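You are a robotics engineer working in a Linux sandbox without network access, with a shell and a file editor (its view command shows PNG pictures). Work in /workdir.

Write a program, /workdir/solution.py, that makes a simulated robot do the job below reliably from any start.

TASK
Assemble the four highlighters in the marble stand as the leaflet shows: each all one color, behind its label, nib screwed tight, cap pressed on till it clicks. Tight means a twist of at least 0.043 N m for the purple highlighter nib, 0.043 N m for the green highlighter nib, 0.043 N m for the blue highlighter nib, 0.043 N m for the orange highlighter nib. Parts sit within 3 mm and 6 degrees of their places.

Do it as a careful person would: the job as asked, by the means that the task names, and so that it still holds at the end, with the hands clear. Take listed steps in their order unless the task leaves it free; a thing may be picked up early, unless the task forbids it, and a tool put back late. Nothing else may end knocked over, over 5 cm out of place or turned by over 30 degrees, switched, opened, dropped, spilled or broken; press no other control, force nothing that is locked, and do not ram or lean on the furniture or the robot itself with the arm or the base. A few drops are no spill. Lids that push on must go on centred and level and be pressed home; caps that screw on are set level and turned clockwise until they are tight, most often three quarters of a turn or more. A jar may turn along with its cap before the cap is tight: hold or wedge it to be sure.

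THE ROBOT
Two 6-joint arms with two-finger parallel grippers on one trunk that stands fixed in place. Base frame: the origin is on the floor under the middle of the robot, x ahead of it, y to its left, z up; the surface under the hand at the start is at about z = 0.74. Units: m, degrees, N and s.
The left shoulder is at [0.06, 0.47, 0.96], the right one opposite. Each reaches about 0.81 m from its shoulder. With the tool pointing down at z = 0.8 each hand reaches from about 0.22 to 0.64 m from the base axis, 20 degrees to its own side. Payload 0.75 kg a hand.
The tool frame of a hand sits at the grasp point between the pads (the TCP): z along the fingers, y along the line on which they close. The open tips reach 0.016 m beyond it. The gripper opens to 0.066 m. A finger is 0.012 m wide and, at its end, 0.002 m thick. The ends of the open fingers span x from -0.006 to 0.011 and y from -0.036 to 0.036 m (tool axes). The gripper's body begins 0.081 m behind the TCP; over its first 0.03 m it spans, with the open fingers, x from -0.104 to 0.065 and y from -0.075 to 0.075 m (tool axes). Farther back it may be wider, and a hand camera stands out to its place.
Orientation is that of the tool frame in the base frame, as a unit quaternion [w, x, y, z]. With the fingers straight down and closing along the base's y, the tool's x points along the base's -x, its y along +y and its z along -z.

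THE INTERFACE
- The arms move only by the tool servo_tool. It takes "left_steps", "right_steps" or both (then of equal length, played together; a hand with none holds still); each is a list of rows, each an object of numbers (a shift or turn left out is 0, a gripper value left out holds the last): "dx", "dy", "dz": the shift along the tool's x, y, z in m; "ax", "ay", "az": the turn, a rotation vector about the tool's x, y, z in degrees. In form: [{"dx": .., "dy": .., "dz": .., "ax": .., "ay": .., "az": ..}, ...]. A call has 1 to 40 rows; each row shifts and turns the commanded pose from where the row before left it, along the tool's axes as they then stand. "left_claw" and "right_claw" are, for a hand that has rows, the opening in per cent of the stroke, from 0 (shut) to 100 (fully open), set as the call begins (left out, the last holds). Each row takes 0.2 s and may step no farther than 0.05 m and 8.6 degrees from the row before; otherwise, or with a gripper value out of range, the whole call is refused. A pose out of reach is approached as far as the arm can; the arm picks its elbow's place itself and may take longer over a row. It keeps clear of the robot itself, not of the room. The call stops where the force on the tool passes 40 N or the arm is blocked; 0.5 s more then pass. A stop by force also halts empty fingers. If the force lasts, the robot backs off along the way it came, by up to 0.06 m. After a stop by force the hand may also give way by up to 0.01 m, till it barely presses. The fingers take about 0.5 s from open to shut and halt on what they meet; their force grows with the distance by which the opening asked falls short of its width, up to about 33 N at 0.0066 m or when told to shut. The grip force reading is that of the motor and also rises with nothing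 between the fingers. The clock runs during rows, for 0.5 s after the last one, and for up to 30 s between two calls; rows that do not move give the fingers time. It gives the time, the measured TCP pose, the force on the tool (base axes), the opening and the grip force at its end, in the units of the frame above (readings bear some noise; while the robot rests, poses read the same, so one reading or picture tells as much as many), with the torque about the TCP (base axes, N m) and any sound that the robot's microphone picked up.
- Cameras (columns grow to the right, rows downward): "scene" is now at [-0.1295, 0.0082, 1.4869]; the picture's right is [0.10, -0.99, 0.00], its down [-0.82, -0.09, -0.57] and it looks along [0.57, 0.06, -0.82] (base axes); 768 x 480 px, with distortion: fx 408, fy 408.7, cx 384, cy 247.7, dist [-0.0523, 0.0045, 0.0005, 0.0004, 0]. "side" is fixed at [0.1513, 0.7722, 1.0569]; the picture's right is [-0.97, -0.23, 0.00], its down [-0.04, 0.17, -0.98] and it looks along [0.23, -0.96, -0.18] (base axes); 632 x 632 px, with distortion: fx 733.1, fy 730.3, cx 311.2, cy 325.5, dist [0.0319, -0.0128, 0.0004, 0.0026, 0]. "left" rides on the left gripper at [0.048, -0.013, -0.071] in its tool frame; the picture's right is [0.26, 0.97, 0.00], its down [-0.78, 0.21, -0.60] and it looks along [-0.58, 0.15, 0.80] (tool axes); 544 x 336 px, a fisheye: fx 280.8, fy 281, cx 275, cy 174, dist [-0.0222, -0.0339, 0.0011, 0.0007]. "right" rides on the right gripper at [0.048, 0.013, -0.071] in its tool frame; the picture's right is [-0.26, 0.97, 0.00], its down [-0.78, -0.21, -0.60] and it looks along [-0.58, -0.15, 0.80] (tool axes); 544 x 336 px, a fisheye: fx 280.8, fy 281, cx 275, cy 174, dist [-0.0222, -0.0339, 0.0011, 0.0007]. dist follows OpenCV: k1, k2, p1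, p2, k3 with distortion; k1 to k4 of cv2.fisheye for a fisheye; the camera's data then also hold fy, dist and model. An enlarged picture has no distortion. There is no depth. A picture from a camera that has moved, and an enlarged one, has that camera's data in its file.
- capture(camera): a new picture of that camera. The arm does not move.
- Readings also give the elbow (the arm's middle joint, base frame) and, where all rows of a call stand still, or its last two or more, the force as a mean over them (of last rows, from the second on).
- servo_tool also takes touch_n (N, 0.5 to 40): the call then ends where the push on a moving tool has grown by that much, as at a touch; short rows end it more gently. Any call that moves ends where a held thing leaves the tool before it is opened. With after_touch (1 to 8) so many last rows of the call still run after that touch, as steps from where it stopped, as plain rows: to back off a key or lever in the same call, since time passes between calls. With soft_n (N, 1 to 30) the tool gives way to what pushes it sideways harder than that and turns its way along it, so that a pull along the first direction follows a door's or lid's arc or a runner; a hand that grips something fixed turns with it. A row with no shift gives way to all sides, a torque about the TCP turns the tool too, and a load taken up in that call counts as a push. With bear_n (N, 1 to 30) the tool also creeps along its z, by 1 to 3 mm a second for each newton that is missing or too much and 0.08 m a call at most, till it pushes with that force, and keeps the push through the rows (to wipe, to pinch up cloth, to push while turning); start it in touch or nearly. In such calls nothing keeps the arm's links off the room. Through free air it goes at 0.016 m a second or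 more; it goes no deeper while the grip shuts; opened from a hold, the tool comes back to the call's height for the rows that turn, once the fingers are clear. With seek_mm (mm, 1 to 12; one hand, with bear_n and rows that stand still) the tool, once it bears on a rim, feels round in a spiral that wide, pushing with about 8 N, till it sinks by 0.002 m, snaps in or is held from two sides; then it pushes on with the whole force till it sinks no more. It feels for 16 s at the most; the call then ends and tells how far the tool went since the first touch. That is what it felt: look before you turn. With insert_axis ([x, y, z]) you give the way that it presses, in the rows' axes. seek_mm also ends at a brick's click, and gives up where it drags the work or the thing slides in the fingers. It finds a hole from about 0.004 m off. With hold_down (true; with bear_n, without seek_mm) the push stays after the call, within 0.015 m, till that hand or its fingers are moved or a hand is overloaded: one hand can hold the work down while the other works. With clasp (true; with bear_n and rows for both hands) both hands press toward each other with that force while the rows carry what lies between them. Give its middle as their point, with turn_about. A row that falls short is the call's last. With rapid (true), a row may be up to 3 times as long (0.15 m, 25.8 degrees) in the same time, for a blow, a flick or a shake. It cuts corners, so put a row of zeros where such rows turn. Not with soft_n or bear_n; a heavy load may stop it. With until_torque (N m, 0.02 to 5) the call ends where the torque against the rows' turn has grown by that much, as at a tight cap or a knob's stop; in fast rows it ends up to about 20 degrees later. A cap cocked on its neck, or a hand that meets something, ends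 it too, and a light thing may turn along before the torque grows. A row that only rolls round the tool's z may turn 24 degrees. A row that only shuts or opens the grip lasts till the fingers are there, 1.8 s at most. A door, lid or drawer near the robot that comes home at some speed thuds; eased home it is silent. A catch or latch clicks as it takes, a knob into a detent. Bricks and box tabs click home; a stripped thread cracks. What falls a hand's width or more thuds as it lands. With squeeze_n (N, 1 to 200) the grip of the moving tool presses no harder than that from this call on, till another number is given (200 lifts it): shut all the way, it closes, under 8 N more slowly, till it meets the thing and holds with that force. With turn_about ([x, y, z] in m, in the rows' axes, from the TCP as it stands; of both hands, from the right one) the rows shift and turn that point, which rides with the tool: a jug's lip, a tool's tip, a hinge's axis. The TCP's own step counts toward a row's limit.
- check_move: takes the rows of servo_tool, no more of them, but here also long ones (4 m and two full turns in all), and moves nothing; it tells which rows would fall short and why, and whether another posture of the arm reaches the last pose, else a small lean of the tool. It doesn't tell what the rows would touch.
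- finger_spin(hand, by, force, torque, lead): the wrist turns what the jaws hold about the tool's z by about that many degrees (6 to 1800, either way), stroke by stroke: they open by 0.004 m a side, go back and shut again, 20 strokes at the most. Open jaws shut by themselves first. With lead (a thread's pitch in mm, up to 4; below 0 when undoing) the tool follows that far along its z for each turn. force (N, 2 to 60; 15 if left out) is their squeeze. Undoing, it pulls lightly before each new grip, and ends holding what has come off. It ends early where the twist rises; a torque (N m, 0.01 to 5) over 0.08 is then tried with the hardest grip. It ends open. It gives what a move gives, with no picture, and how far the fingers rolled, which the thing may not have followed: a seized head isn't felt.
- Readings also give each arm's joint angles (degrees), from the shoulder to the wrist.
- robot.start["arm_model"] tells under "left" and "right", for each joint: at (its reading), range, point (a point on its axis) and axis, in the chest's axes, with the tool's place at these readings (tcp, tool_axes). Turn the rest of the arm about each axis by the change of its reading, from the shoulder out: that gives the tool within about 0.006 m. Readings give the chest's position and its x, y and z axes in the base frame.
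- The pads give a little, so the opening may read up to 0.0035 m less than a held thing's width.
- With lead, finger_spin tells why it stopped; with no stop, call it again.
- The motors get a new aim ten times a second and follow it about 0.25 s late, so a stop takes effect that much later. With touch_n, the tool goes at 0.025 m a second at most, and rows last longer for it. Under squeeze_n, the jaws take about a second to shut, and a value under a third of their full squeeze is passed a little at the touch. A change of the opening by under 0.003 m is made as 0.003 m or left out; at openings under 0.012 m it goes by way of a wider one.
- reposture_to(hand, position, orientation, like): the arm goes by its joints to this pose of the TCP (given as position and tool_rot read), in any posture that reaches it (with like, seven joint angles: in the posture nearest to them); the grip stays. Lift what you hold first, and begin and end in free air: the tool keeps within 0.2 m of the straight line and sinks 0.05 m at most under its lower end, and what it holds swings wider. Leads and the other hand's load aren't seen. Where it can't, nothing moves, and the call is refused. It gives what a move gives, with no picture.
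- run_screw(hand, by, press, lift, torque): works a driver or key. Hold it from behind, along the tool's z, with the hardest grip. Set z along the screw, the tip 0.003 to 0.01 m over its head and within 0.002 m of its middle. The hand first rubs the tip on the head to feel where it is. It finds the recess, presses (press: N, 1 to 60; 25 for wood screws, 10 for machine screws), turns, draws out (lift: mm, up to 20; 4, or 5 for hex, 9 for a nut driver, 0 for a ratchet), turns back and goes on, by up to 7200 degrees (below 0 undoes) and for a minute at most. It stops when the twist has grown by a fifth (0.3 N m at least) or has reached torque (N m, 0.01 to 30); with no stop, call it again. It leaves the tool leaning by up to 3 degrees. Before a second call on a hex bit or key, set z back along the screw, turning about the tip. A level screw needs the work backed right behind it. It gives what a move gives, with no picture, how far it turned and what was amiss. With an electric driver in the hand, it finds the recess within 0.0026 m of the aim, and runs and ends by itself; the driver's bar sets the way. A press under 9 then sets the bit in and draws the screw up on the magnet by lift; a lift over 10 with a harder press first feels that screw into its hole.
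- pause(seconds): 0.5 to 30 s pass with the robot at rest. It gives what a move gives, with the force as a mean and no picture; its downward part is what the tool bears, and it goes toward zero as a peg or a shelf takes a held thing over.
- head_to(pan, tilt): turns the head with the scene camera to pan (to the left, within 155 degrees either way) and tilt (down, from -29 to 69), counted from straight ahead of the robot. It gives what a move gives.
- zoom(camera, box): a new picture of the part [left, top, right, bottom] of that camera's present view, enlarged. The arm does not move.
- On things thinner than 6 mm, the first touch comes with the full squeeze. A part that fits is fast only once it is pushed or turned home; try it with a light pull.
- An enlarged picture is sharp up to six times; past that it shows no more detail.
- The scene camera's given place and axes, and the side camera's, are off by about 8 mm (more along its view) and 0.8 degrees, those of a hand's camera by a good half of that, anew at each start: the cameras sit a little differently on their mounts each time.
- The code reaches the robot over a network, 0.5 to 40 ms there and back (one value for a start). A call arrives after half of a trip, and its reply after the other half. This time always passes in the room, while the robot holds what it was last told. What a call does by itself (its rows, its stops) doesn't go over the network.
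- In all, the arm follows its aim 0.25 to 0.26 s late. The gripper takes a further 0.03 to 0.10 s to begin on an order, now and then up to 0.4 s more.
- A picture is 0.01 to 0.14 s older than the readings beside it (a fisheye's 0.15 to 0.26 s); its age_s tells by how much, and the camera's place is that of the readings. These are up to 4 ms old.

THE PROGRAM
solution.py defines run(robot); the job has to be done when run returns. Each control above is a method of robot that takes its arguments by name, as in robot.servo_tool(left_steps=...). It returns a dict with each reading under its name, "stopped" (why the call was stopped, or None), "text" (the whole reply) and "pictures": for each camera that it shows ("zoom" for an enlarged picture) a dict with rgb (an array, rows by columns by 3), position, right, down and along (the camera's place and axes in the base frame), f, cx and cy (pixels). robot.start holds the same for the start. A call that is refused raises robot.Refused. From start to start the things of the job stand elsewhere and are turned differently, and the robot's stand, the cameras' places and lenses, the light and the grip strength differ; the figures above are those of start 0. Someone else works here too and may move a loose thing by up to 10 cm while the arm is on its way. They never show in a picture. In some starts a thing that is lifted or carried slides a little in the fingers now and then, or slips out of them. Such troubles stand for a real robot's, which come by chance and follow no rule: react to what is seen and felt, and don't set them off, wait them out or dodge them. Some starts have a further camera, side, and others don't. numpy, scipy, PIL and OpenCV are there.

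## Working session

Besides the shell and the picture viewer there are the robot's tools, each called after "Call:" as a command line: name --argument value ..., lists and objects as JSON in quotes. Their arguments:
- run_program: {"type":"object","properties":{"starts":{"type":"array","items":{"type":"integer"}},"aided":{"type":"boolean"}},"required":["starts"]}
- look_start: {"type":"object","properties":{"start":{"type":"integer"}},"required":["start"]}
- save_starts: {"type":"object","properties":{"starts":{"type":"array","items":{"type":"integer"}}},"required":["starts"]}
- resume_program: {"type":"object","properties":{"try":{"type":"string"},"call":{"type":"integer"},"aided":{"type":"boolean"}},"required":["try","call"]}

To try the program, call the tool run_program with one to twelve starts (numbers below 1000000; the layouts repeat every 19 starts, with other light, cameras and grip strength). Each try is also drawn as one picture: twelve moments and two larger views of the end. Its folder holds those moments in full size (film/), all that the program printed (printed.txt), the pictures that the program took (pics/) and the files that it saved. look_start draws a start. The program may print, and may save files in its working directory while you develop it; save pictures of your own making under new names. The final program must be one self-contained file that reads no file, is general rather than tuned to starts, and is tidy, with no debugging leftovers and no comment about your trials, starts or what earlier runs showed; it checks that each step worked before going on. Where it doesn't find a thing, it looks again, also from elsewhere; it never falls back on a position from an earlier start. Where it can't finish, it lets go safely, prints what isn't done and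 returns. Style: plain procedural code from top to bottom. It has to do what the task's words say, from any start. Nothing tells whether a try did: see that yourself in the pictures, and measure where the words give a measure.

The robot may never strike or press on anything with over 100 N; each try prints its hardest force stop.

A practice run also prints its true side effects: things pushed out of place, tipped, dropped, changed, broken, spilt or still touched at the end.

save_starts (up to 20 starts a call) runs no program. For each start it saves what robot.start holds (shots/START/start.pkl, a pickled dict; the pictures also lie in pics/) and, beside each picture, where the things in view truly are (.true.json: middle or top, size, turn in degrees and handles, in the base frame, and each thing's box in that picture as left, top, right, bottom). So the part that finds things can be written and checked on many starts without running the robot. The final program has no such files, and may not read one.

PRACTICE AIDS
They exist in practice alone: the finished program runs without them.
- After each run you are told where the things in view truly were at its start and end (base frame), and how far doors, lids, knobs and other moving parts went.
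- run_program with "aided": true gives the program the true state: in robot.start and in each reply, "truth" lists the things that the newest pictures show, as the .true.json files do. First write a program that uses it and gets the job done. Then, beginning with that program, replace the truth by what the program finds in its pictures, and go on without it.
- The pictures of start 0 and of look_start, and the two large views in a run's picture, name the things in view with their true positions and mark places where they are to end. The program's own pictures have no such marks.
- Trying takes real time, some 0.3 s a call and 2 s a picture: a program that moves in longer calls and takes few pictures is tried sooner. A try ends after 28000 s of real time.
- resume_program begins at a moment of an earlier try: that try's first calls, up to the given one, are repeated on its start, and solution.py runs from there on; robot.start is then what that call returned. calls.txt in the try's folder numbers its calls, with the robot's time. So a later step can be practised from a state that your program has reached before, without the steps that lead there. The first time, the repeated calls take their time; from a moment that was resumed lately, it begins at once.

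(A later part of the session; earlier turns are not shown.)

View /workdir/view/a.png

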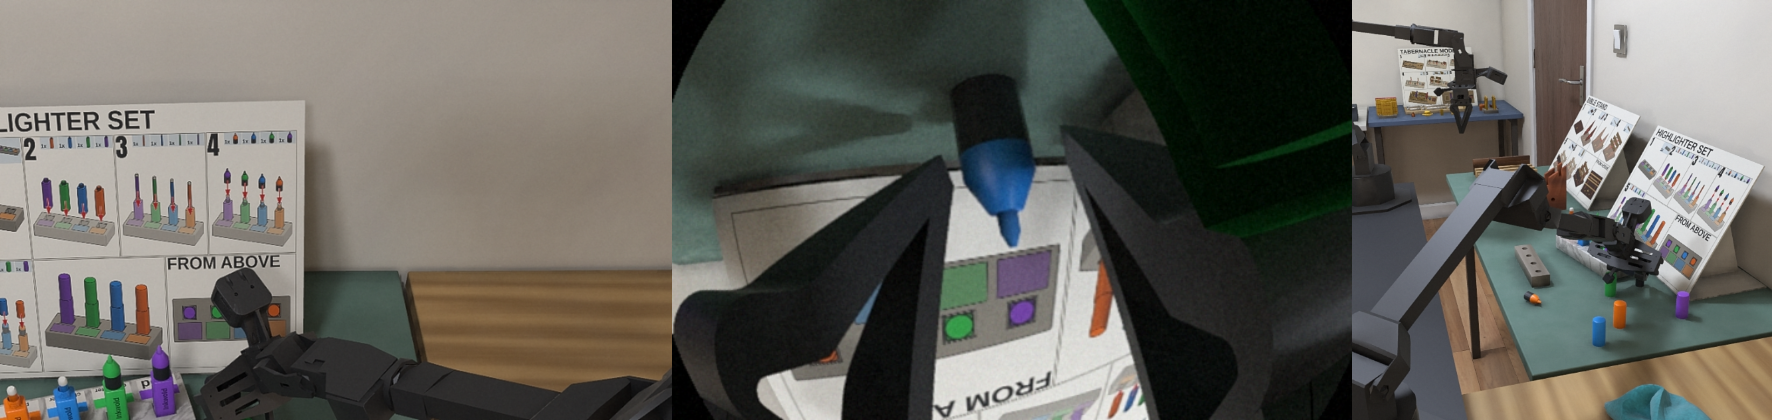

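```bash
cd /workdir && ls && ls src dev && wc -l src/* && cat dev/ed1.py | head -30 && cat dev/build.sh && cat dev/m0.py
```

```text
__pycache__
dev
final_a.py
pics
runs
shots
solution.py
src
src_035
start0
view
dev:
au.py
build.sh
c3.py
c4.py
c5.py
c6.py
c7.py
cal1.py
cal2.py
e1.py
e10.py
e11.py
e2.py
e3.py
e4.py
e5.py
e6.py
e7.py
e8.py
e9.py
ed1.py
ed2.py
ed3.py
final.py
fromtruth.py
fs1.py
fs2.py
fs3.py
fs4.py
head.txt
k1.py
k2.py
k3.py
k4.py
k5.py
k6.py
k7.py
last.sh
lib0.py
lst.py
lst2.py
m0.py
m1.py
mv.py
oe.py
off.py
p1.py
p2.py
p3.py
p4.py
pd.py
plot.py
prof.py
r1.py
r2.py
r3.py
r4.py
s1.py
s2.py
s3.py
shots.py
sl.py
src_028
tq.py
trace.py
v1.py
v2.py
v3.py
v4.py

src:
10_core.py
20_move.py
30_cam.py
40_cal.py
50_parts.py
60_plan.py
65_survey.py
70_act.py
75_fit.py
80_main.py
  189 src/10_core.py
  152 src/20_move.py
  107 src/30_cam.py
  185 src/40_cal.py
  166 src/50_parts.py
  174 src/60_plan.py
  219 src/65_survey.py
  199 src/70_act.py
  289 src/75_fit.py
   58 src/80_main.py
 1738 total
import re
def sub(f,a,b):
    p='/workdir/src/'+f; s=open(p).read(); assert s.count(a)==1,(f,a,s.count(a)); open(p,'w').write(s.replace(a,b))
sub('40_cal.py','''def find_stand(view):
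    """The stand's rough pose and its labels' colours, from the row of four colour bands."""''','''def find_stand(view, colours=None):
    """The stand's rough pose and, unless they are known, its labels' colours: four colour bands beside four dark sockets."""''')
sub('40_cal.py','''    marble = sample(likeness(view, "white"), project(view, apply(guesses, [[x, 0.034, 0] for x in np.linspace(-0.1, 0.1, 20)])))
    best = np.argmax(contrast.max(1).sum(0) + 0.5 * marble.mean(-1))
    colours = [list(HUES)[i] for i in contrast[:, :, best].argmax(1)]
    if len(set(colours)) < 4 or contrast[:, :, best].max(1).sum() < 2.2:
''','''    if colours:
        contrast *= np.array([[colour == known for colour in HUES] for known in colours])[..., None]
    sockets, marble = (sample(view.rgb.max(2), project(view, apply(guesses, spots))).mean(-1) for spots in (
        [[x + dx * MM, SOCKET_Y + dy * MM, 0] for x in SLOT_X for dx in aside for dy in (-6, 0, 6)] for aside in ((-6, 0, 6), (-19, 19))))
    best = np.argmax(contrast.max(1).sum(0) - np.clip(sockets / (marble + 1), 0.4, 1))
    colours = colours or [list(HUES)[i] for i in contrast[:, :, best].argmax(1)]
    if len(set(colours)) < 4 or contrast[:, :, best].max(1).sum() < 2.2:
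''')
sub('40_cal.py','''def table_corners():
    return np.array([[x, y, TABLE_Z + z] for x, z in ((0.23, 0), (0.68, 0.05)) for y in (-0.40, 0.42)])


def sight_stand(stand):
    view = look("scene", band_corners(stand))
''','''def sight_stand(camera, stand):
    view = look(camera, band_corners(stand))
''')
sub('40_cal.py','''find_stand(look("scene", table_corners()))
    sightings = [sight_stand(S.stand)]''','''find_stand(look("scene", WORKPLACE))
    sightings = [sight_stand("scene", S.stand)]''')
#!/bin/bash
# usage: build.sh experiment.py [run checkpoint]
cd /workdir; cat src/[1-8]*.py dev/trace.py dev/fromtruth.py "$1" > solution.py
if [ -n "$2" ]; then python3 - "$2" "$3" >> solution.py <<'P'
import sys,pickle,zlib,base64
c=pickle.load(open('/workdir/runs/%s/trace.pkl'%sys.argv[1],'rb'))['check'][sys.argv[2]]
print('SAVED=%r'%base64.b64encode(zlib.compress(pickle.dumps(c)))); print('resume at call',c[0],file=sys.stderr)
P
fi
python3 -m py_compile solution.py
MAXT = 6
def main(robot): do_job(robot)
```

```bash
cd /workdir && cat src/10_core.py src/20_*.py
```

```text
from types import SimpleNamespace

import cv2
import numpy as np
from scipy.ndimage import binary_dilation, binary_fill_holes, binary_opening, distance_transform_edt, gaussian_filter1d, label
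from scipy.optimize import least_squares
from scipy.spatial.transform import Rotation

MM = 0.001
UP = np.array([0.0, 0.0, 1.0])
HANDS = ("left", "right")
OTHER = {"left": "right", "right": "left"}
SIDE = {"left": 1.0, "right": -1.0}

S = SimpleNamespace()  # all that the program knows about the robot and the table


class Part:
    """A barrel, cartridge, nib or cap. Its pose is that of its lower end, and None while it is held or lost."""

    def __init__(self, kind, colour, pose=None, **more):
        self.kind, self.colour, self.pose = kind, colour, pose
        self.placed = self.done = self.either_way = self.clicked = False
        self.attempts = self.failed = self.turned = 0
        vars(self).update(more)

    def __str__(self):
        return f"the {self.colour} {self.kind}"


class Trouble(Exception):
    """A step did not work out; the caller looks again and retries."""


def attempt(step, *arguments):
    """Runs a step and tells whether it worked."""
    try:
        step(*arguments)
    except (Trouble, ArithmeticError, LookupError, ValueError, cv2.error) as trouble:
        print("Trouble:", trouble)
        log("TROUBLE", trouble, "" if isinstance(trouble, Trouble) else __import__("traceback").format_exc())
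        return False
    return True


# ---------------------------------------------------------------- geometry

def unit(v):
    return v / np.maximum(np.linalg.norm(v, axis=-1, keepdims=True), 1e-12)


def wrap(degrees):
    return (degrees + 180.0) % 360.0 - 180.0


def shift(*xyz):
    xyz = np.asarray(xyz[0] if len(xyz) == 1 else xyz, float)
    pose = np.tile(np.eye(4), xyz.shape[:-1] + (1, 1))
    pose[..., :3, 3] = xyz
    return pose


def raised(pose, height):
    return shift(0, 0, height) @ pose


def turn(axis, degrees):
    angle = np.radians(np.asarray(degrees, float))
    i, j = {"x": (1, 2), "y": (2, 0), "z": (0, 1)}[axis]
    pose = np.tile(np.eye(4), angle.shape + (1, 1))
    pose[..., i, i] = pose[..., j, j] = np.cos(angle)
    pose[..., j, i] = np.sin(angle)
    pose[..., i, j] = -np.sin(angle)
    return pose


def twist(six):
    """The pose made of a shift in m and a rotation vector in radians."""
    pose = shift(six[:3])
    pose[:3, :3] = cv2.Rodrigues(np.array(six[3:6], float))[0]
    return pose


def untwist(pose):
    return np.r_[pose[:3, 3], Rotation.from_matrix(pose[:3, :3]).as_rotvec()]


def inv(pose):
    return np.linalg.inv(pose)


def apply(pose, points):
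    return np.asarray(points) @ np.swapaxes(pose[..., :3, :3], -1, -2) + (pose[:3, 3] if pose.ndim == 2 else pose[..., None, :3, 3])


def heading(v):
    return np.degrees(np.arctan2(v[..., 1], v[..., 0]))


def angle_between(a, b):
    return np.degrees(np.arccos(np.clip((unit(a) * unit(b)).sum(-1), -1, 1)))


def pointing(azimuth, tilt):
    """Tool orientation: fingers down, then swung out by tilt toward the azimuth, closing level."""
    return turn("z", azimuth) @ turn("y", 180.0 - np.asarray(tilt, float))


def blend(a, b, share):
    step = untwist(inv(a) @ b)
    return a @ twist(step * share)


# ---------------------------------------------------------------- the arms

SHOULDER = {hand: np.array([0.06, 0.47 * SIDE[hand], 0.96]) for hand in HANDS}
JOINT_SIGN = {"left": np.array([-1, 1, 1, -1, 1, -1.0]), "right": np.ones(6)}
UPPER_ARM = np.array([0.05955, 0.0, 0.3])
FOREARM = 0.3
WRIST_TO_TCP = 0.1997
JOINT_LOW = np.array([-170, -95, 32, -150, 14, -165.0])
JOINT_HIGH = np.array([170, 68, 165, 150, 120, 165.0])
STROKE = 0.0661


def elbow_pose(hand, q):
    return shift(SHOULDER[hand]) @ turn("z", q[..., 0]) @ turn("y", q[..., 1]) @ shift(UPPER_ARM)


def forward(hand, q):
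    wrist = elbow_pose(hand, q) @ turn("y", q[..., 2]) @ shift(0, 0, FOREARM)
    return wrist @ turn("z", q[..., 3]) @ turn("y", q[..., 4]) @ turn("z", q[..., 5]) @ shift(0, 0, WRIST_TO_TCP)


def inverse(hand, pose):
    wrist = pose[..., :3, 3] - WRIST_TO_TCP * pose[..., :3, 2] - SHOULDER[hand]
    upper = np.linalg.norm(UPPER_ARM)
    crook = np.arctan2(UPPER_ARM[0], UPPER_ARM[2])
    bend = np.arccos(np.clip(((wrist ** 2).sum(-1) - upper ** 2 - FOREARM ** 2) / (2 * upper * FOREARM), -1, 1))
    lean = np.arctan2(np.hypot(wrist[..., 0], wrist[..., 1]), wrist[..., 2])
    lean = lean - np.arctan2(FOREARM * np.sin(bend), upper + FOREARM * np.cos(bend))
    rest = turn("y", -np.degrees(lean + bend)) @ turn("z", -heading(wrist)) @ pose
    return np.degrees(np.stack([np.radians(heading(wrist)), lean - crook, bend + crook,
                                np.arctan2(rest[..., 1, 2], rest[..., 0, 2]),
                                np.arccos(np.clip(rest[..., 2, 2], -1, 1)),
                                np.arctan2(rest[..., 2, 1], -rest[..., 2, 0])], -1))


def slack(hand, pose):
    """Degrees left to the nearest joint limit, stretched elbow or straight wrist; below 0 is out of reach."""
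    q = inverse(hand, pose) - S.offset[hand]
    return (np.minimum(q - JOINT_LOW, JOINT_HIGH - q) * [1, 2.5, 1, 1, 1, 1]).min(-1)  # the shoulder's degrees go far


def read_pose(hand):
    w, x, y, z = S.reading[hand + "_tool_rot"]
    pose = shift(S.reading[hand + "_position"])
    pose[:3, :3] = Rotation.from_quat([x, y, z, w]).as_matrix()
    return pose


def read_joints(hand):
    """The joint readings, sharpened with the finer readings of the elbow and the tool."""
    q = np.delete(S.reading[hand + "_joint angles"], 2) * JOINT_SIGN[hand]
    tried = q + np.vstack([np.zeros(6), 0.01 * np.eye(6)])
    tool = forward(hand, tried) - read_pose(hand)
    elbow = elbow_pose(hand, tried)[:, :3, 3] - S.reading[hand + "_elbow"]
    miss = np.c_[tool[:, :3, 3] / 1e-4, elbow / 1e-4, tool[:, :3, :3].reshape(7, 9) / 0.0015, (tried - q) / 0.04]
    return q - np.linalg.lstsq((miss[1:] - miss[0]).T / 0.01, miss[0], rcond=None)[0]


def tool(hand):
    """Where the tool truly is."""
    return forward(hand, read_joints(hand) + S.offset[hand])


def opening(hand):
    return S.reading[hand + "_width"]


def call(name, **arguments):
    try:
        reply = getattr(S.robot, name)(**arguments)
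    except S.robot.Refused as refusal:
        raise Trouble(f"{name} was refused: {refusal}")
    if "left_position" in reply:
        S.reading = reply
        S.heard += str(reply.get("heard") or "")
    return reply


# ---------------------------------------------------------------- moving

# Weight and friction hold each joint back from its command: by about LAG degrees, while it turns
# down (first row) or up (second row) in angle, plus LAG_PER_REACH for each metre that the arm is stretched out.
LAG = np.array([[-0.13, -0.5, -0.62, -0.1, -0.25, -0.1], [0.13, -0.33, 0.0, 0.25, 0.05, 0.1]])
LAG_PER_REACH = np.array([[0, -3.2, 0, 0, 0, 0], [0, 0, 0, 0, 0, 0]])


def usual_lag(hand, q, way=0.0):
    """way is -1 or 1 for each joint that turns down or up in angle, and 0 for one at ease."""
    down, up = LAG + LAG_PER_REACH * np.linalg.norm(forward(hand, q)[:2, 3] - SHOULDER[hand][:2])
    return (up + down + way * (up - down)) / 2


def send(commands, **options):
    """Plays commanded poses, one a row, for one hand or both."""
    count = max(len(poses) for poses in commands.values())
    for first in range(0, count, 40):
        steps = {}
        for hand, poses in commands.items():
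            rows = steps[hand + "_steps"] = []
            for i in range(first, min(first + 40, count)):
                step = untwist(inv(S.command[hand]) @ poses[min(i, len(poses) - 1)])
                row = np.r_[step[:3].round(4), np.degrees(step[3:]).round(2)]  # the robot takes shifts to 0.1 mm
                rows.append(dict(zip(("dx", "dy", "dz", "ax", "ay", "az"), row.tolist())))
                S.command[hand] = S.command[hand] @ twist(np.r_[row[:3], np.radians(row[3:])])
        reply = call("servo_tool", **steps, **options)
        short = "out of reach" in reply["text"]
        if reply["stopped"] or short:
            for hand in commands:
                take_over(hand)
            raise Trouble(reply["stopped"] or "a pose was out of reach")
    return reply


def take_over(hand):
    """Sets the commanded pose, which a stop leaves unknown, to where the arm is."""
    S.command[hand], S.way[hand] = read_pose(hand), np.zeros(6)
    pose = forward(hand, read_joints(hand) + usual_lag(hand, read_joints(hand)))
    x, y, z, w = Rotation.from_matrix(pose[:3, :3]).as_quat().tolist()
    call("reposture_to", hand=hand, position=pose[:3, 3].tolist(), orientation=[w, x, y, z], like=list(S.reading[hand + "_joint angles"]))
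    S.command[hand] = pose


def commands_for(hand, joints, trust=1.0):
    """Commanded poses that take the arm through these true joint angles. Near by, it goes on lagging as it does now."""
    at = start = read_joints(hand)
    unusual, aims = trust * (inverse(hand, S.command[hand]) - at - usual_lag(hand, at, S.way[hand])), []
    for q in np.asarray(joints) - S.offset[hand]:
        S.way[hand] = np.where(abs(q - at) > 0.03, np.sign(q - at), S.way[hand])
        at = np.where(abs(q - at) > 0.03, q, at)
        unusual = unusual * np.exp(-(abs(q - start).max() / 40) ** 4)
        aims.append(q + usual_lag(hand, q, S.way[hand]) + unusual)
    poses, last = [], S.command[hand]
    for pose in forward(hand, np.array(aims)):
        step = untwist(inv(last) @ pose)
        parts = int(max(np.linalg.norm(step[:3]) / 0.048, np.degrees(np.linalg.norm(step[3:])) / 8.3)) + 1
        poses += [blend(last, pose, (i + 1) / parts) for i in range(parts)]
        last = pose
    return poses


def joint_line(hand, start, end):
    a, b = inverse(hand, start), inverse(hand, end)
    fine = forward(hand, np.linspace(a, b, 21))
    length = np.linalg.norm(np.diff(fine[:, :3, 3], axis=0), axis=1).max() * 20
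    swing = angle_between(np.swapaxes(fine[1:, :3, :3], 1, 2), np.swapaxes(fine[:-1, :3, :3], 1, 2)).max() * 20
    count = int(max(length / 0.04, swing / 7.2, abs(b - a).max() / 9)) + 1
    return a + (b - a) * np.r_[np.arange(1, count) / count, 1 - 0.3 / count, 1][:, None]


def straight_line(hand, start, end, step):
    move = untwist(inv(start) @ end)
    count = int(max(np.linalg.norm(move[:3]) / step, np.degrees(np.linalg.norm(move[3:])) / 5)) + 1
    return inverse(hand, np.array([blend(start, end, (i + 1) / count) for i in range(count)]))


def swing_to(goals):
    """Takes one hand or both to poses through free air, joint by joint."""
    commands = {hand: commands_for(hand, joint_line(hand, tool(hand), pose)) for hand, pose in goals.items()}
    return send({hand: poses + poses[-1:] * 2 for hand, poses in commands.items()})


def glide(hand, pose, step=0.008, still=0, **options):
    poses = commands_for(hand, straight_line(hand, tool(hand), pose, step), trust=pose[2, 3] < tool(hand)[2, 3])
    return send({hand: poses + poses[-1:] * still}, **options)


def missing(hand, pose, point):
    return apply(pose, point) - apply(tool(hand), point)


def nudge(hand, pose, point, **options):
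    """One small step that brings a point of the tool to where it lies at this pose, sparing the joints as far as it can."""
    q = read_joints(hand) + S.offset[hand]
    tried = forward(hand, q + np.vstack([np.zeros(6), 0.01 * np.eye(6)]))
    miss = np.c_[(apply(tried, [point])[:, 0] - apply(pose, point)) / (0.2 * MM), (tried - pose)[:, :3, :3].reshape(7, 9) / 0.014]
    step = np.linalg.lstsq(np.r_[(miss[1:] - miss[0]).T / 0.01, 2 * np.eye(6)], np.r_[miss[0], np.zeros(6)], rcond=None)[0]
    send({hand: commands_for(hand, [q - step])}, **options)


def relax(hand):
    """Stops pressing on whatever the hand touches."""
    send({hand: commands_for(hand, [read_joints(hand) + S.offset[hand]], trust=0)})


def sink_to(hand, pose, point, tolerance=MM, tries=3):
    """Comes straight down to a pose in ever shorter steps, which keeps the shoulder's friction on one side."""
    height = np.inf
    for _ in range(12):
        miss = missing(hand, pose, point)
        before, height = height, -miss[2]
        if height < 1.2 * MM or height > before - 0.3 * MM:
            tries -= 1
            if height < 1.2 * MM and np.linalg.norm(miss[:2]) < tolerance or tries < 0:
                break
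        if height > 0.016:
            glide(hand, raised(pose, 0.008), 0.012)
        else:
            nudge(hand, raised(pose, min(max(height - 5 * MM, height / 3 - MM, 0), height - 0.3 * MM)), point)
    if S.reading[hand + "_contact_force"][2] > 9:
        relax(hand)
    return missing(hand, pose, point)


def claw(hand, width):
    return {hand + "_claw": float(np.clip(100 * width / STROKE, 0, 100))}


def set_jaws(hand, width, **options):
    return send({hand: [S.command[hand]]}, **claw(hand, width), **options)


def park_pose(hand):
    return shift(0.30, 0.44 * SIDE[hand], 1.02) @ pointing(-8 * SIDE[hand], 0)


def begin(robot):
    S.robot, S.reading, S.heard = robot, robot.start, ""
    S.offset = {hand: np.zeros(6) for hand in HANDS}
    S.mount = {hand: np.eye(4) for hand in HANDS}
    S.command, S.way = {}, {}
    S.held = {hand: None for hand in HANDS}
    S.lens = {name: robot.start["pictures"][name] for name in HANDS + ("scene",)}
    S.seat = {hand: inv(read_pose(hand)) @ camera_pose(S.lens[hand]) for hand in HANDS}
    S.scene_error, S.stand = np.eye(4), None
    S.parts = {(kind, colour): Part(kind, colour) for kind in KINDS for colour in HUES}
    S.fixtures = np.full(ROOM_SHAPE, ROOMY, np.float32)
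    for hand in HANDS:
        take_over(hand)
```

```bash
cd /workdir && cat src/30_cam.py src/40_cal.py
```

```text
# ---------------------------------------------------------------- pictures

HUES = {"purple": 270.0, "green": 130.0, "blue": 208.0, "orange": 26.0}
PALEST = {"purple": 0.15, "green": 0.32, "blue": 0.28, "orange": 0.32}


def camera_pose(picture):
    pose = shift(picture["position"])
    pose[:3, :3] = Rotation.from_matrix(np.array([picture["right"], picture["down"], picture["along"]]).T).as_matrix()
    return pose


def true_camera(view):
    if view.camera == "scene":
        return view.given @ S.scene_error
    return forward(view.camera, view.joints + S.offset[view.camera]) @ inv(forward(view.camera, view.joints)) @ view.given @ S.mount[view.camera]


def camera_now(camera):
    if camera == "scene":
        return camera_pose(S.lens["scene"]) @ S.scene_error
    return tool(camera) @ S.seat[camera] @ S.mount[camera]


def raw_pixels(camera, points):
    """Where points show in the camera's plain, distorted picture."""
    lens = S.lens[camera]
    local = apply(inv(camera_now(camera)), points)
    off_axis = np.arctan2(np.linalg.norm(local[:, :2], axis=1), local[:, 2])
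    radius = off_axis if lens.get("model") == "fisheye" else np.tan(np.minimum(off_axis, 1.0))
    k = lens.get("dist", (0, 0))
    bent = np.minimum(radius, 1.2)
    radius = radius * (1 + k[0] * bent ** 2 + k[1] * bent ** 4)
    return unit(local[:, :2]) * radius[:, None] * lens["f"] + [lens["cx"], lens["cy"]]


def look(camera, points, margin=10):
    """An enlarged picture that holds the points."""
    height, width = S.lens[camera]["rgb"].shape[:2]
    pixels = raw_pixels(camera, np.asarray(points))
    middle = (pixels.min(0) + pixels.max(0)) / 2
    half = np.maximum(np.ptp(pixels, axis=0) / 2 + margin, np.array([width, height]) / 12)
    low = np.clip(middle - half, 0, [width - 24, height - 24])
    high = np.clip(middle + half, low + 24, [width, height])
    picture = call("zoom", camera=camera, box=[int(v) for v in (*low, *high)])["pictures"]["zoom"]
    view = SimpleNamespace(camera=camera, given=camera_pose(picture), f=picture["f"], maps={},
                           centre=np.array([picture["cx"], picture["cy"]]), rgb=np.asarray(picture["rgb"], np.float32),
                           joints=read_joints(camera) if camera in HANDS else None)
    view.pose = true_camera(view)
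    if camera in HANDS:
        view.tool, view.opening = view.pose @ inv(S.seat[camera] @ S.mount[camera]), opening(camera)
    return view


def project(view, points, pose=None):
    local = apply(inv(view.pose if pose is None else pose), points)
    return local[..., :2] / np.maximum(local[..., 2:], 0.005) * view.f + view.centre


def on_level(view, pixels, height):
    rays = np.c_[(pixels - view.centre) / view.f, np.ones(len(pixels))] @ view.pose[:3, :3].T
    return view.pose[:3, 3] + rays * ((height - view.pose[2, 3]) / np.minimum(rays[:, 2:], -1e-6))


def likeness(view, colour):
    """For each pixel, from 0 to 1, how well it fits one of the four colours, black or white."""
    if colour not in view.maps:
        if "hsv" not in view.maps:
            view.maps["hsv"] = cv2.cvtColor(cv2.GaussianBlur(view.rgb, (0, 0), 0.8) / 255, cv2.COLOR_RGB2HSV)
        hue, saturation, value = np.moveaxis(view.maps["hsv"], -1, 0)
        if colour == "black":
            match = np.clip((0.30 - value) / 0.12, 0, 1) * np.clip((0.075 - saturation * value) / 0.04, 0, 1)
        elif colour == "white":
            match = np.clip((value - 0.3) / 0.15, 0, 1) * np.clip((0.3 - saturation) / 0.12, 0, 1)
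        else:
            match = np.clip((30 - abs(wrap(hue - HUES[colour]))) / 12, 0, 1) * np.clip((saturation - PALEST[colour]) / 0.2, 0, 1)
            match *= np.clip(saturation * value / 0.08 - 0.5, 0, 1)
        view.maps[colour] = match.astype(np.float32)
    return view.maps[colour]


def sample(image, pixels):
    pixels = np.asarray(pixels, np.float32)
    flat = pixels.reshape(-1, pixels.shape[-2], 2)
    values = cv2.remap(image, flat, None, cv2.INTER_LINEAR, borderMode=cv2.BORDER_REPLICATE)
    return values.reshape(pixels.shape[:-1] + image.shape[2:])


def in_picture(view, pixels, margin=4):
    return ((pixels > margin) & (pixels < np.array(view.rgb.shape[1::-1]) - 1 - margin)).all(-1)


def find_edges(view, colour, pixels, normals, reach):
    """Along each normal, the sharp edge where the colour ends, and whether there is one."""
    offsets = np.arange(-reach - 5, reach + 5.01, 0.5)
    lines = pixels[:, None] + normals[:, None] * offsets[:, None]
    match = gaussian_filter1d(sample(likeness(view, colour), lines), 2, axis=1)
    slope = np.linalg.norm(gaussian_filter1d(sample(view.rgb, lines) ** 2, 1.5, axis=1, order=1), axis=2)
    before, top, after = slope[:, 9:-11], slope[:, 10:-10], slope[:, 11:-9]
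    drop = match[:, 4:-16] - match[:, 16:-4]
    score = drop * top ** 0.35 * ((top >= before) & (top > after)) * (1 - 0.3 * (offsets[10:-10] / reach) ** 2)
    best = np.arange(len(pixels)), score.argmax(1)
    between = 0.25 * (before - after)[best] / np.minimum(before - 2 * top + after, -1e-9)[best]
    found = pixels + normals * (offsets[10:-10][best[1]] + np.clip(between, -0.5, 0.5))[:, None]
    return found, (score[best] > 0) & (drop[best] > 0.25) & in_picture(view, found)


# ---------------------------------------------------------------- the stand, and calibrating on its labels

TABLE_Z = 0.74
STAND_SIZE = np.array([0.216, 0.080, 0.036])
SLOT_X = 0.052 * (np.arange(4) - 1.5)
SOCKET_Y = 0.016
BAND_Y, BAND_HALF = -0.0102, np.array([0.022, 0.0072])
CORNERS = np.array([[-1, -1], [1, -1], [1, 1], [-1, 1.0]])
WORKPLACE = np.array([[x, y, TABLE_Z + z] for x, z in ((0.23, 0), (0.68, 0.05)) for y in (-0.40, 0.42)])


def band_points(slot, grow=0.0):
    """Points round the colour band of a label and their outward directions, in the frame of the stand's top."""
    across = [(t, s, 0, s) for t in np.linspace(-0.9, 0.9, 14) for s in (-1, 1)]
    ends = [(s, t, s, 0) for t in np.linspace(-0.7, 0.7, 6) for s in (-1, 1)]
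    table = np.array(across + ends, float)
    flat = table[:, :2] * BAND_HALF + table[:, 2:] * grow + [SLOT_X[slot], BAND_Y]
    return np.c_[flat, np.zeros(len(flat))], np.c_[table[:, 2:], np.zeros(len(flat))]


def band_corners(stand):
    return apply(stand, [[x * 0.102, BAND_Y + y * 0.01, 0] for x, y in CORNERS])


def band_contrast(view, poses, slot, colour):
    inside, outside = (sample(likeness(view, colour), project(view, apply(poses, band_points(slot, grow)[0]))).mean(-1)
                       for grow in (-3 * MM, 3 * MM))
    return inside - outside


def find_stand(view, colours=None):
    """The stand's rough pose and, unless they are known, its labels' colours: four colour bands beside four dark sockets."""
    guesses = []
    for colour in HUES:
        for outline in cv2.findContours((likeness(view, colour) > 0.5).astype(np.uint8), cv2.RETR_EXTERNAL, cv2.CHAIN_APPROX_NONE)[0]:
            flat = on_level(view, outline[:, 0].astype(float), TABLE_Z + STAND_SIZE[2])[:, :2] / MM
            middle, (a, b), angle = cv2.minAreaRect(flat.astype(np.float32))
            if 36 < max(a, b) < 52 and 9 < min(a, b) < 20:
                for yaw in angle + (90 if b > a else 0) + np.r_[-6:7:1.5, 174:187:1.5]:
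                    band = shift(middle[0] * MM, middle[1] * MM, TABLE_Z + STAND_SIZE[2]) @ turn("z", yaw)
                    guesses += [band @ shift(-x, -BAND_Y, 0) for x in SLOT_X]
    if not guesses:
        raise Trouble("the stand's labels are not in view")
    guesses = np.array(guesses)
    contrast = np.array([[band_contrast(view, guesses, slot, colour) for colour in HUES] for slot in range(4)])
    if colours:
        contrast *= np.array([[colour == known for colour in HUES] for known in colours])[..., None]
    sockets, marble = (sample(view.rgb.max(2), project(view, apply(guesses, spots))).mean(-1) for spots in (
        [[x + dx * MM, SOCKET_Y + dy * MM, 0] for x in SLOT_X for dx in aside for dy in (-6, 0, 6)] for aside in ((-6, 0, 6), (-19, 19))))
    best = np.argmax(contrast.max(1).sum(0) - np.clip(sockets / (marble + 1), 0.4, 1))
    colours = colours or [list(HUES)[i] for i in contrast[:, :, best].argmax(1)]
    if len(set(colours)) < 4 or contrast[:, :, best].max(1).sum() < 2.2:
        raise Trouble("the stand's labels are not clear")
    return guesses[best], colours


def band_edges(view, stand, search):
    """Finds the label edges in one picture, up to `search` degrees off; gives stand points, pixels and normals."""
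    distance = np.linalg.norm(stand[:3, 3] - view.pose[:3, 3])
    steps = np.arange(-np.radians(search) * distance, np.radians(search) * distance, 2 * MM)
    across = unit(np.cross(stand[:3, 3] - view.pose[:3, 3], UP))
    axes = np.array([across, unit(np.cross(stand[:3, 3] - view.pose[:3, 3], across))])
    poses = shift(np.stack(np.meshgrid(steps, steps), -1).reshape(-1, 2) @ axes) @ stand
    stand = poses[np.argmax(sum(band_contrast(view, poses, slot, colour) for slot, colour in enumerate(S.labels)))]
    for reach in (14, 12, 8, 5, 3, 3):
        seen = []
        for slot, colour in enumerate(S.labels):
            points, outward = band_points(slot)
            pixels = project(view, apply(stand, points))
            along = unit(project(view, apply(stand, points + np.cross(UP, outward) * 1e-4)) - pixels)
            normals = along[:, ::-1] * [-1, 1]
            found, good = find_edges(view, colour, pixels, normals, reach)
            good &= sample(likeness(view, "white"), found + 3 * normals) > 0.5
            seen.append((points[good], found[good], normals[good]))
        points, found, normals = (np.concatenate(column) for column in zip(*seen))
        if len(points) < 60:
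            return None
        miss = lambda x: np.r_[((project(view, apply(stand @ twist(x), points)) - found) * normals).sum(1), x[3:] * reach * 2]
        fit = least_squares(miss, np.zeros(6), loss="soft_l1", f_scale=reach / 10, x_scale=[0.2] * 3 + [1] * 3, max_nfev=12)
        stand = stand @ twist(fit.x)
    good = abs(fit.fun[:-3]) < 0.6
    return (points[good], found[good], normals[good]) if good.sum() > 60 else None


def outlooks(hand, target):
    """Tool poses high over the table from which the hand's camera sees the target."""
    azimuth, tilt, roll, off_axis, distance = np.random.default_rng(1).uniform([-80, -10, -50, 8, 0.15], [80, 55, 50, 28, 0.30], (4000, 5)).T
    frames = pointing(heading(target - SHOULDER[hand]) + azimuth, tilt) @ turn("z", roll)
    sight = (frames @ turn("y", -off_axis))[:, :3, 2]
    tools = shift(target - sight * distance[:, None] - (frames @ S.seat[hand])[:, :3, 3]) @ frames
    lowest = apply(tools, [[0.07, 0, -0.07], [0, 0.04, 0.016], [0, -0.04, 0.016], [0, 0.08, -0.09], [0, -0.08, -0.09]])[..., 2].min(1)
    tools = tools[(slack(hand, tools) > 6) & (lowest > TABLE_Z + 0.13) & (tools[:, 0, 3] < S.stand[0, 3] + 0.02) & (tools[:, 0, 3] > 0.29)]
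    joints = inverse(hand, tools)
    return tools[(abs(joints[:, 3]) < 70) & (joints[:, 4] > 28) & (clearance(S.fixtures, hand, tools, STROKE) > 0.02)]


def viewing_poses(hand, count):
    """A tour of outlooks on the labels, with well-mixed joint angles."""
    tools = outlooks(hand, S.stand[:3, 3])
    joints = inverse(hand, tools) * [2, 2, 2, 1, 1, 0.7]
    chosen = [np.argmax(joints[:, 4])]
    while len(chosen) < count:
        chosen.append(np.argmax(np.linalg.norm(joints[:, None] - joints[chosen], axis=2).min(1)))
    tour = [chosen.pop(0)]
    while chosen:
        tour.append(chosen.pop(np.argmin(abs(joints[chosen] - joints[tour[-1]]).max(1))))
    return tools[tour]


def solve_calibration(sightings):
    """Joint offsets, camera seats and the stand's place that together explain all the label edges."""
    rough = S.stand
    spread = np.r_[np.tile(np.r_[0.5, 0.5, 0.5, 2, 2, 2, [4 * MM] * 3, [0.008] * 3], 2), [8 * MM] * 3, [0.014] * 3, 0.05, 0.05, 0.01, 0.1, [3e-4] * 3]

    def misses(x):
        x = x * spread
        for i, hand in enumerate(HANDS):
            S.offset[hand], S.mount[hand] = x[12 * i:12 * i + 6], twist(x[12 * i + 6:12 * i + 12])
        S.scene_error = twist(x[24:30])
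        S.stand = rough @ shift(x[30:33]) @ turn("z", np.degrees(x[33]))
        blur = dict(zip(S.lens, x[34:]))  # moves each edge toward its darker side
        return [((project(view, apply(S.stand, points), true_camera(view)) - found) * normals).sum(1) / view.f + blur[view.camera]
                for view, (points, found, normals) in sightings]

    weights = []
    for view, (points, found, normals) in sightings:
        local = apply(inv(view.pose) @ rough, points)
        jitter = np.array([((project(view, apply(twist(e), local), np.eye(4)) - project(view, local, np.eye(4))) * normals).sum(1) / view.f
                           for e in np.diag([0.25 * MM] * 3 + [0.001] * 3)]).T
        basis, sizes, _ = np.linalg.svd(jitter * (view.camera in HANDS) + jitter * 1e-3, full_matrices=False)
        weights.append(basis.T / np.hypot(sizes, 0.3 / view.f)[:, None])
    weighted = lambda x: np.concatenate([w @ m for w, m in zip(weights, misses(x))] + [x])
    fit = least_squares(weighted, np.zeros(len(spread)), max_nfev=15)
    fit = least_squares(weighted, fit.x, loss="soft_l1", f_scale=2.0, max_nfev=15)
    return np.linalg.norm(weighted(fit.x)[:6 * len(sightings)].reshape(-1, 6), axis=1)


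def sight_stand(camera, stand):
    view = look(camera, band_corners(stand))
    return view, band_edges(view, stand, 0.5)


def calibrate(pan, tilt):
    """Finds the stand, and learns from its labels where the hands and the cameras truly are."""
    swing_to({hand: park_pose(hand) for hand in HANDS})
    call("head_to", pan=pan, tilt=tilt)
    S.lens["scene"] = call("capture", camera="scene")["pictures"]["scene"]
    S.stand, S.labels = find_stand(look("scene", WORKPLACE))
    sightings = [sight_stand("scene", S.stand)]
    for hand in HANDS:
        for pose in viewing_poses(hand, 10):
            travel(hand, pose, floor=0.135)
            view = look(hand, band_corners(S.stand), margin=28)
            sightings.append((view, band_edges(view, S.stand, 7)))
        travel(hand, park_pose(hand), floor=0.135)
    sightings = [sighting for sighting in sightings + [sight_stand("scene", S.stand)] if sighting[1]]
    cameras = [view.camera for view, _ in sightings]
    if cameras.count("scene") < 2 or min(cameras.count(hand) for hand in HANDS) < 6:
        raise Trouble("the stand's labels did not show often enough")
    misfit = solve_calibration(sightings)
    log("calibration", len(sightings), misfit.round(1), S.offset, untwist(S.stand))
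    if np.sort(misfit)[-3] > 12 or max(misfit[0], misfit[-1]) > 12:
        raise Trouble("the pictures of the stand do not agree")


def follow_stand(camera):
    """Measures the stand anew; if it was moved, what it holds has moved along with it."""
    stand = S.stand
    view, edges = sight_stand(camera, stand)
    if not edges:
        stand, _ = find_stand(look(camera, stand[:3, 3] + np.c_[CORNERS * [0.15, 0.22], np.zeros(4)]), S.labels)
        stand[2, 3] = S.stand[2, 3]
        view, edges = sight_stand(camera, stand)
        if not edges:
            raise Trouble("the stand's labels are not clear")
    points, found, normals = edges
    moved = lambda x: stand @ shift(x[0] * MM, x[1] * MM, 0) @ turn("z", x[2])
    stand = moved(least_squares(lambda x: ((project(view, apply(moved(x), points)) - found) * normals).sum(1), np.zeros(3)).x)
    log("stand", camera, len(points), (abs(band_corners(stand) - band_corners(S.stand)).max() / MM).round(1))
    if abs(band_corners(stand) - band_corners(S.stand)).max() > (4 if camera in HANDS else 1.5) * MM:
        for part in others_than():
            part.pose = stand @ inv(S.stand) @ part.pose if part.placed else part.pose
        S.stand = stand
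```

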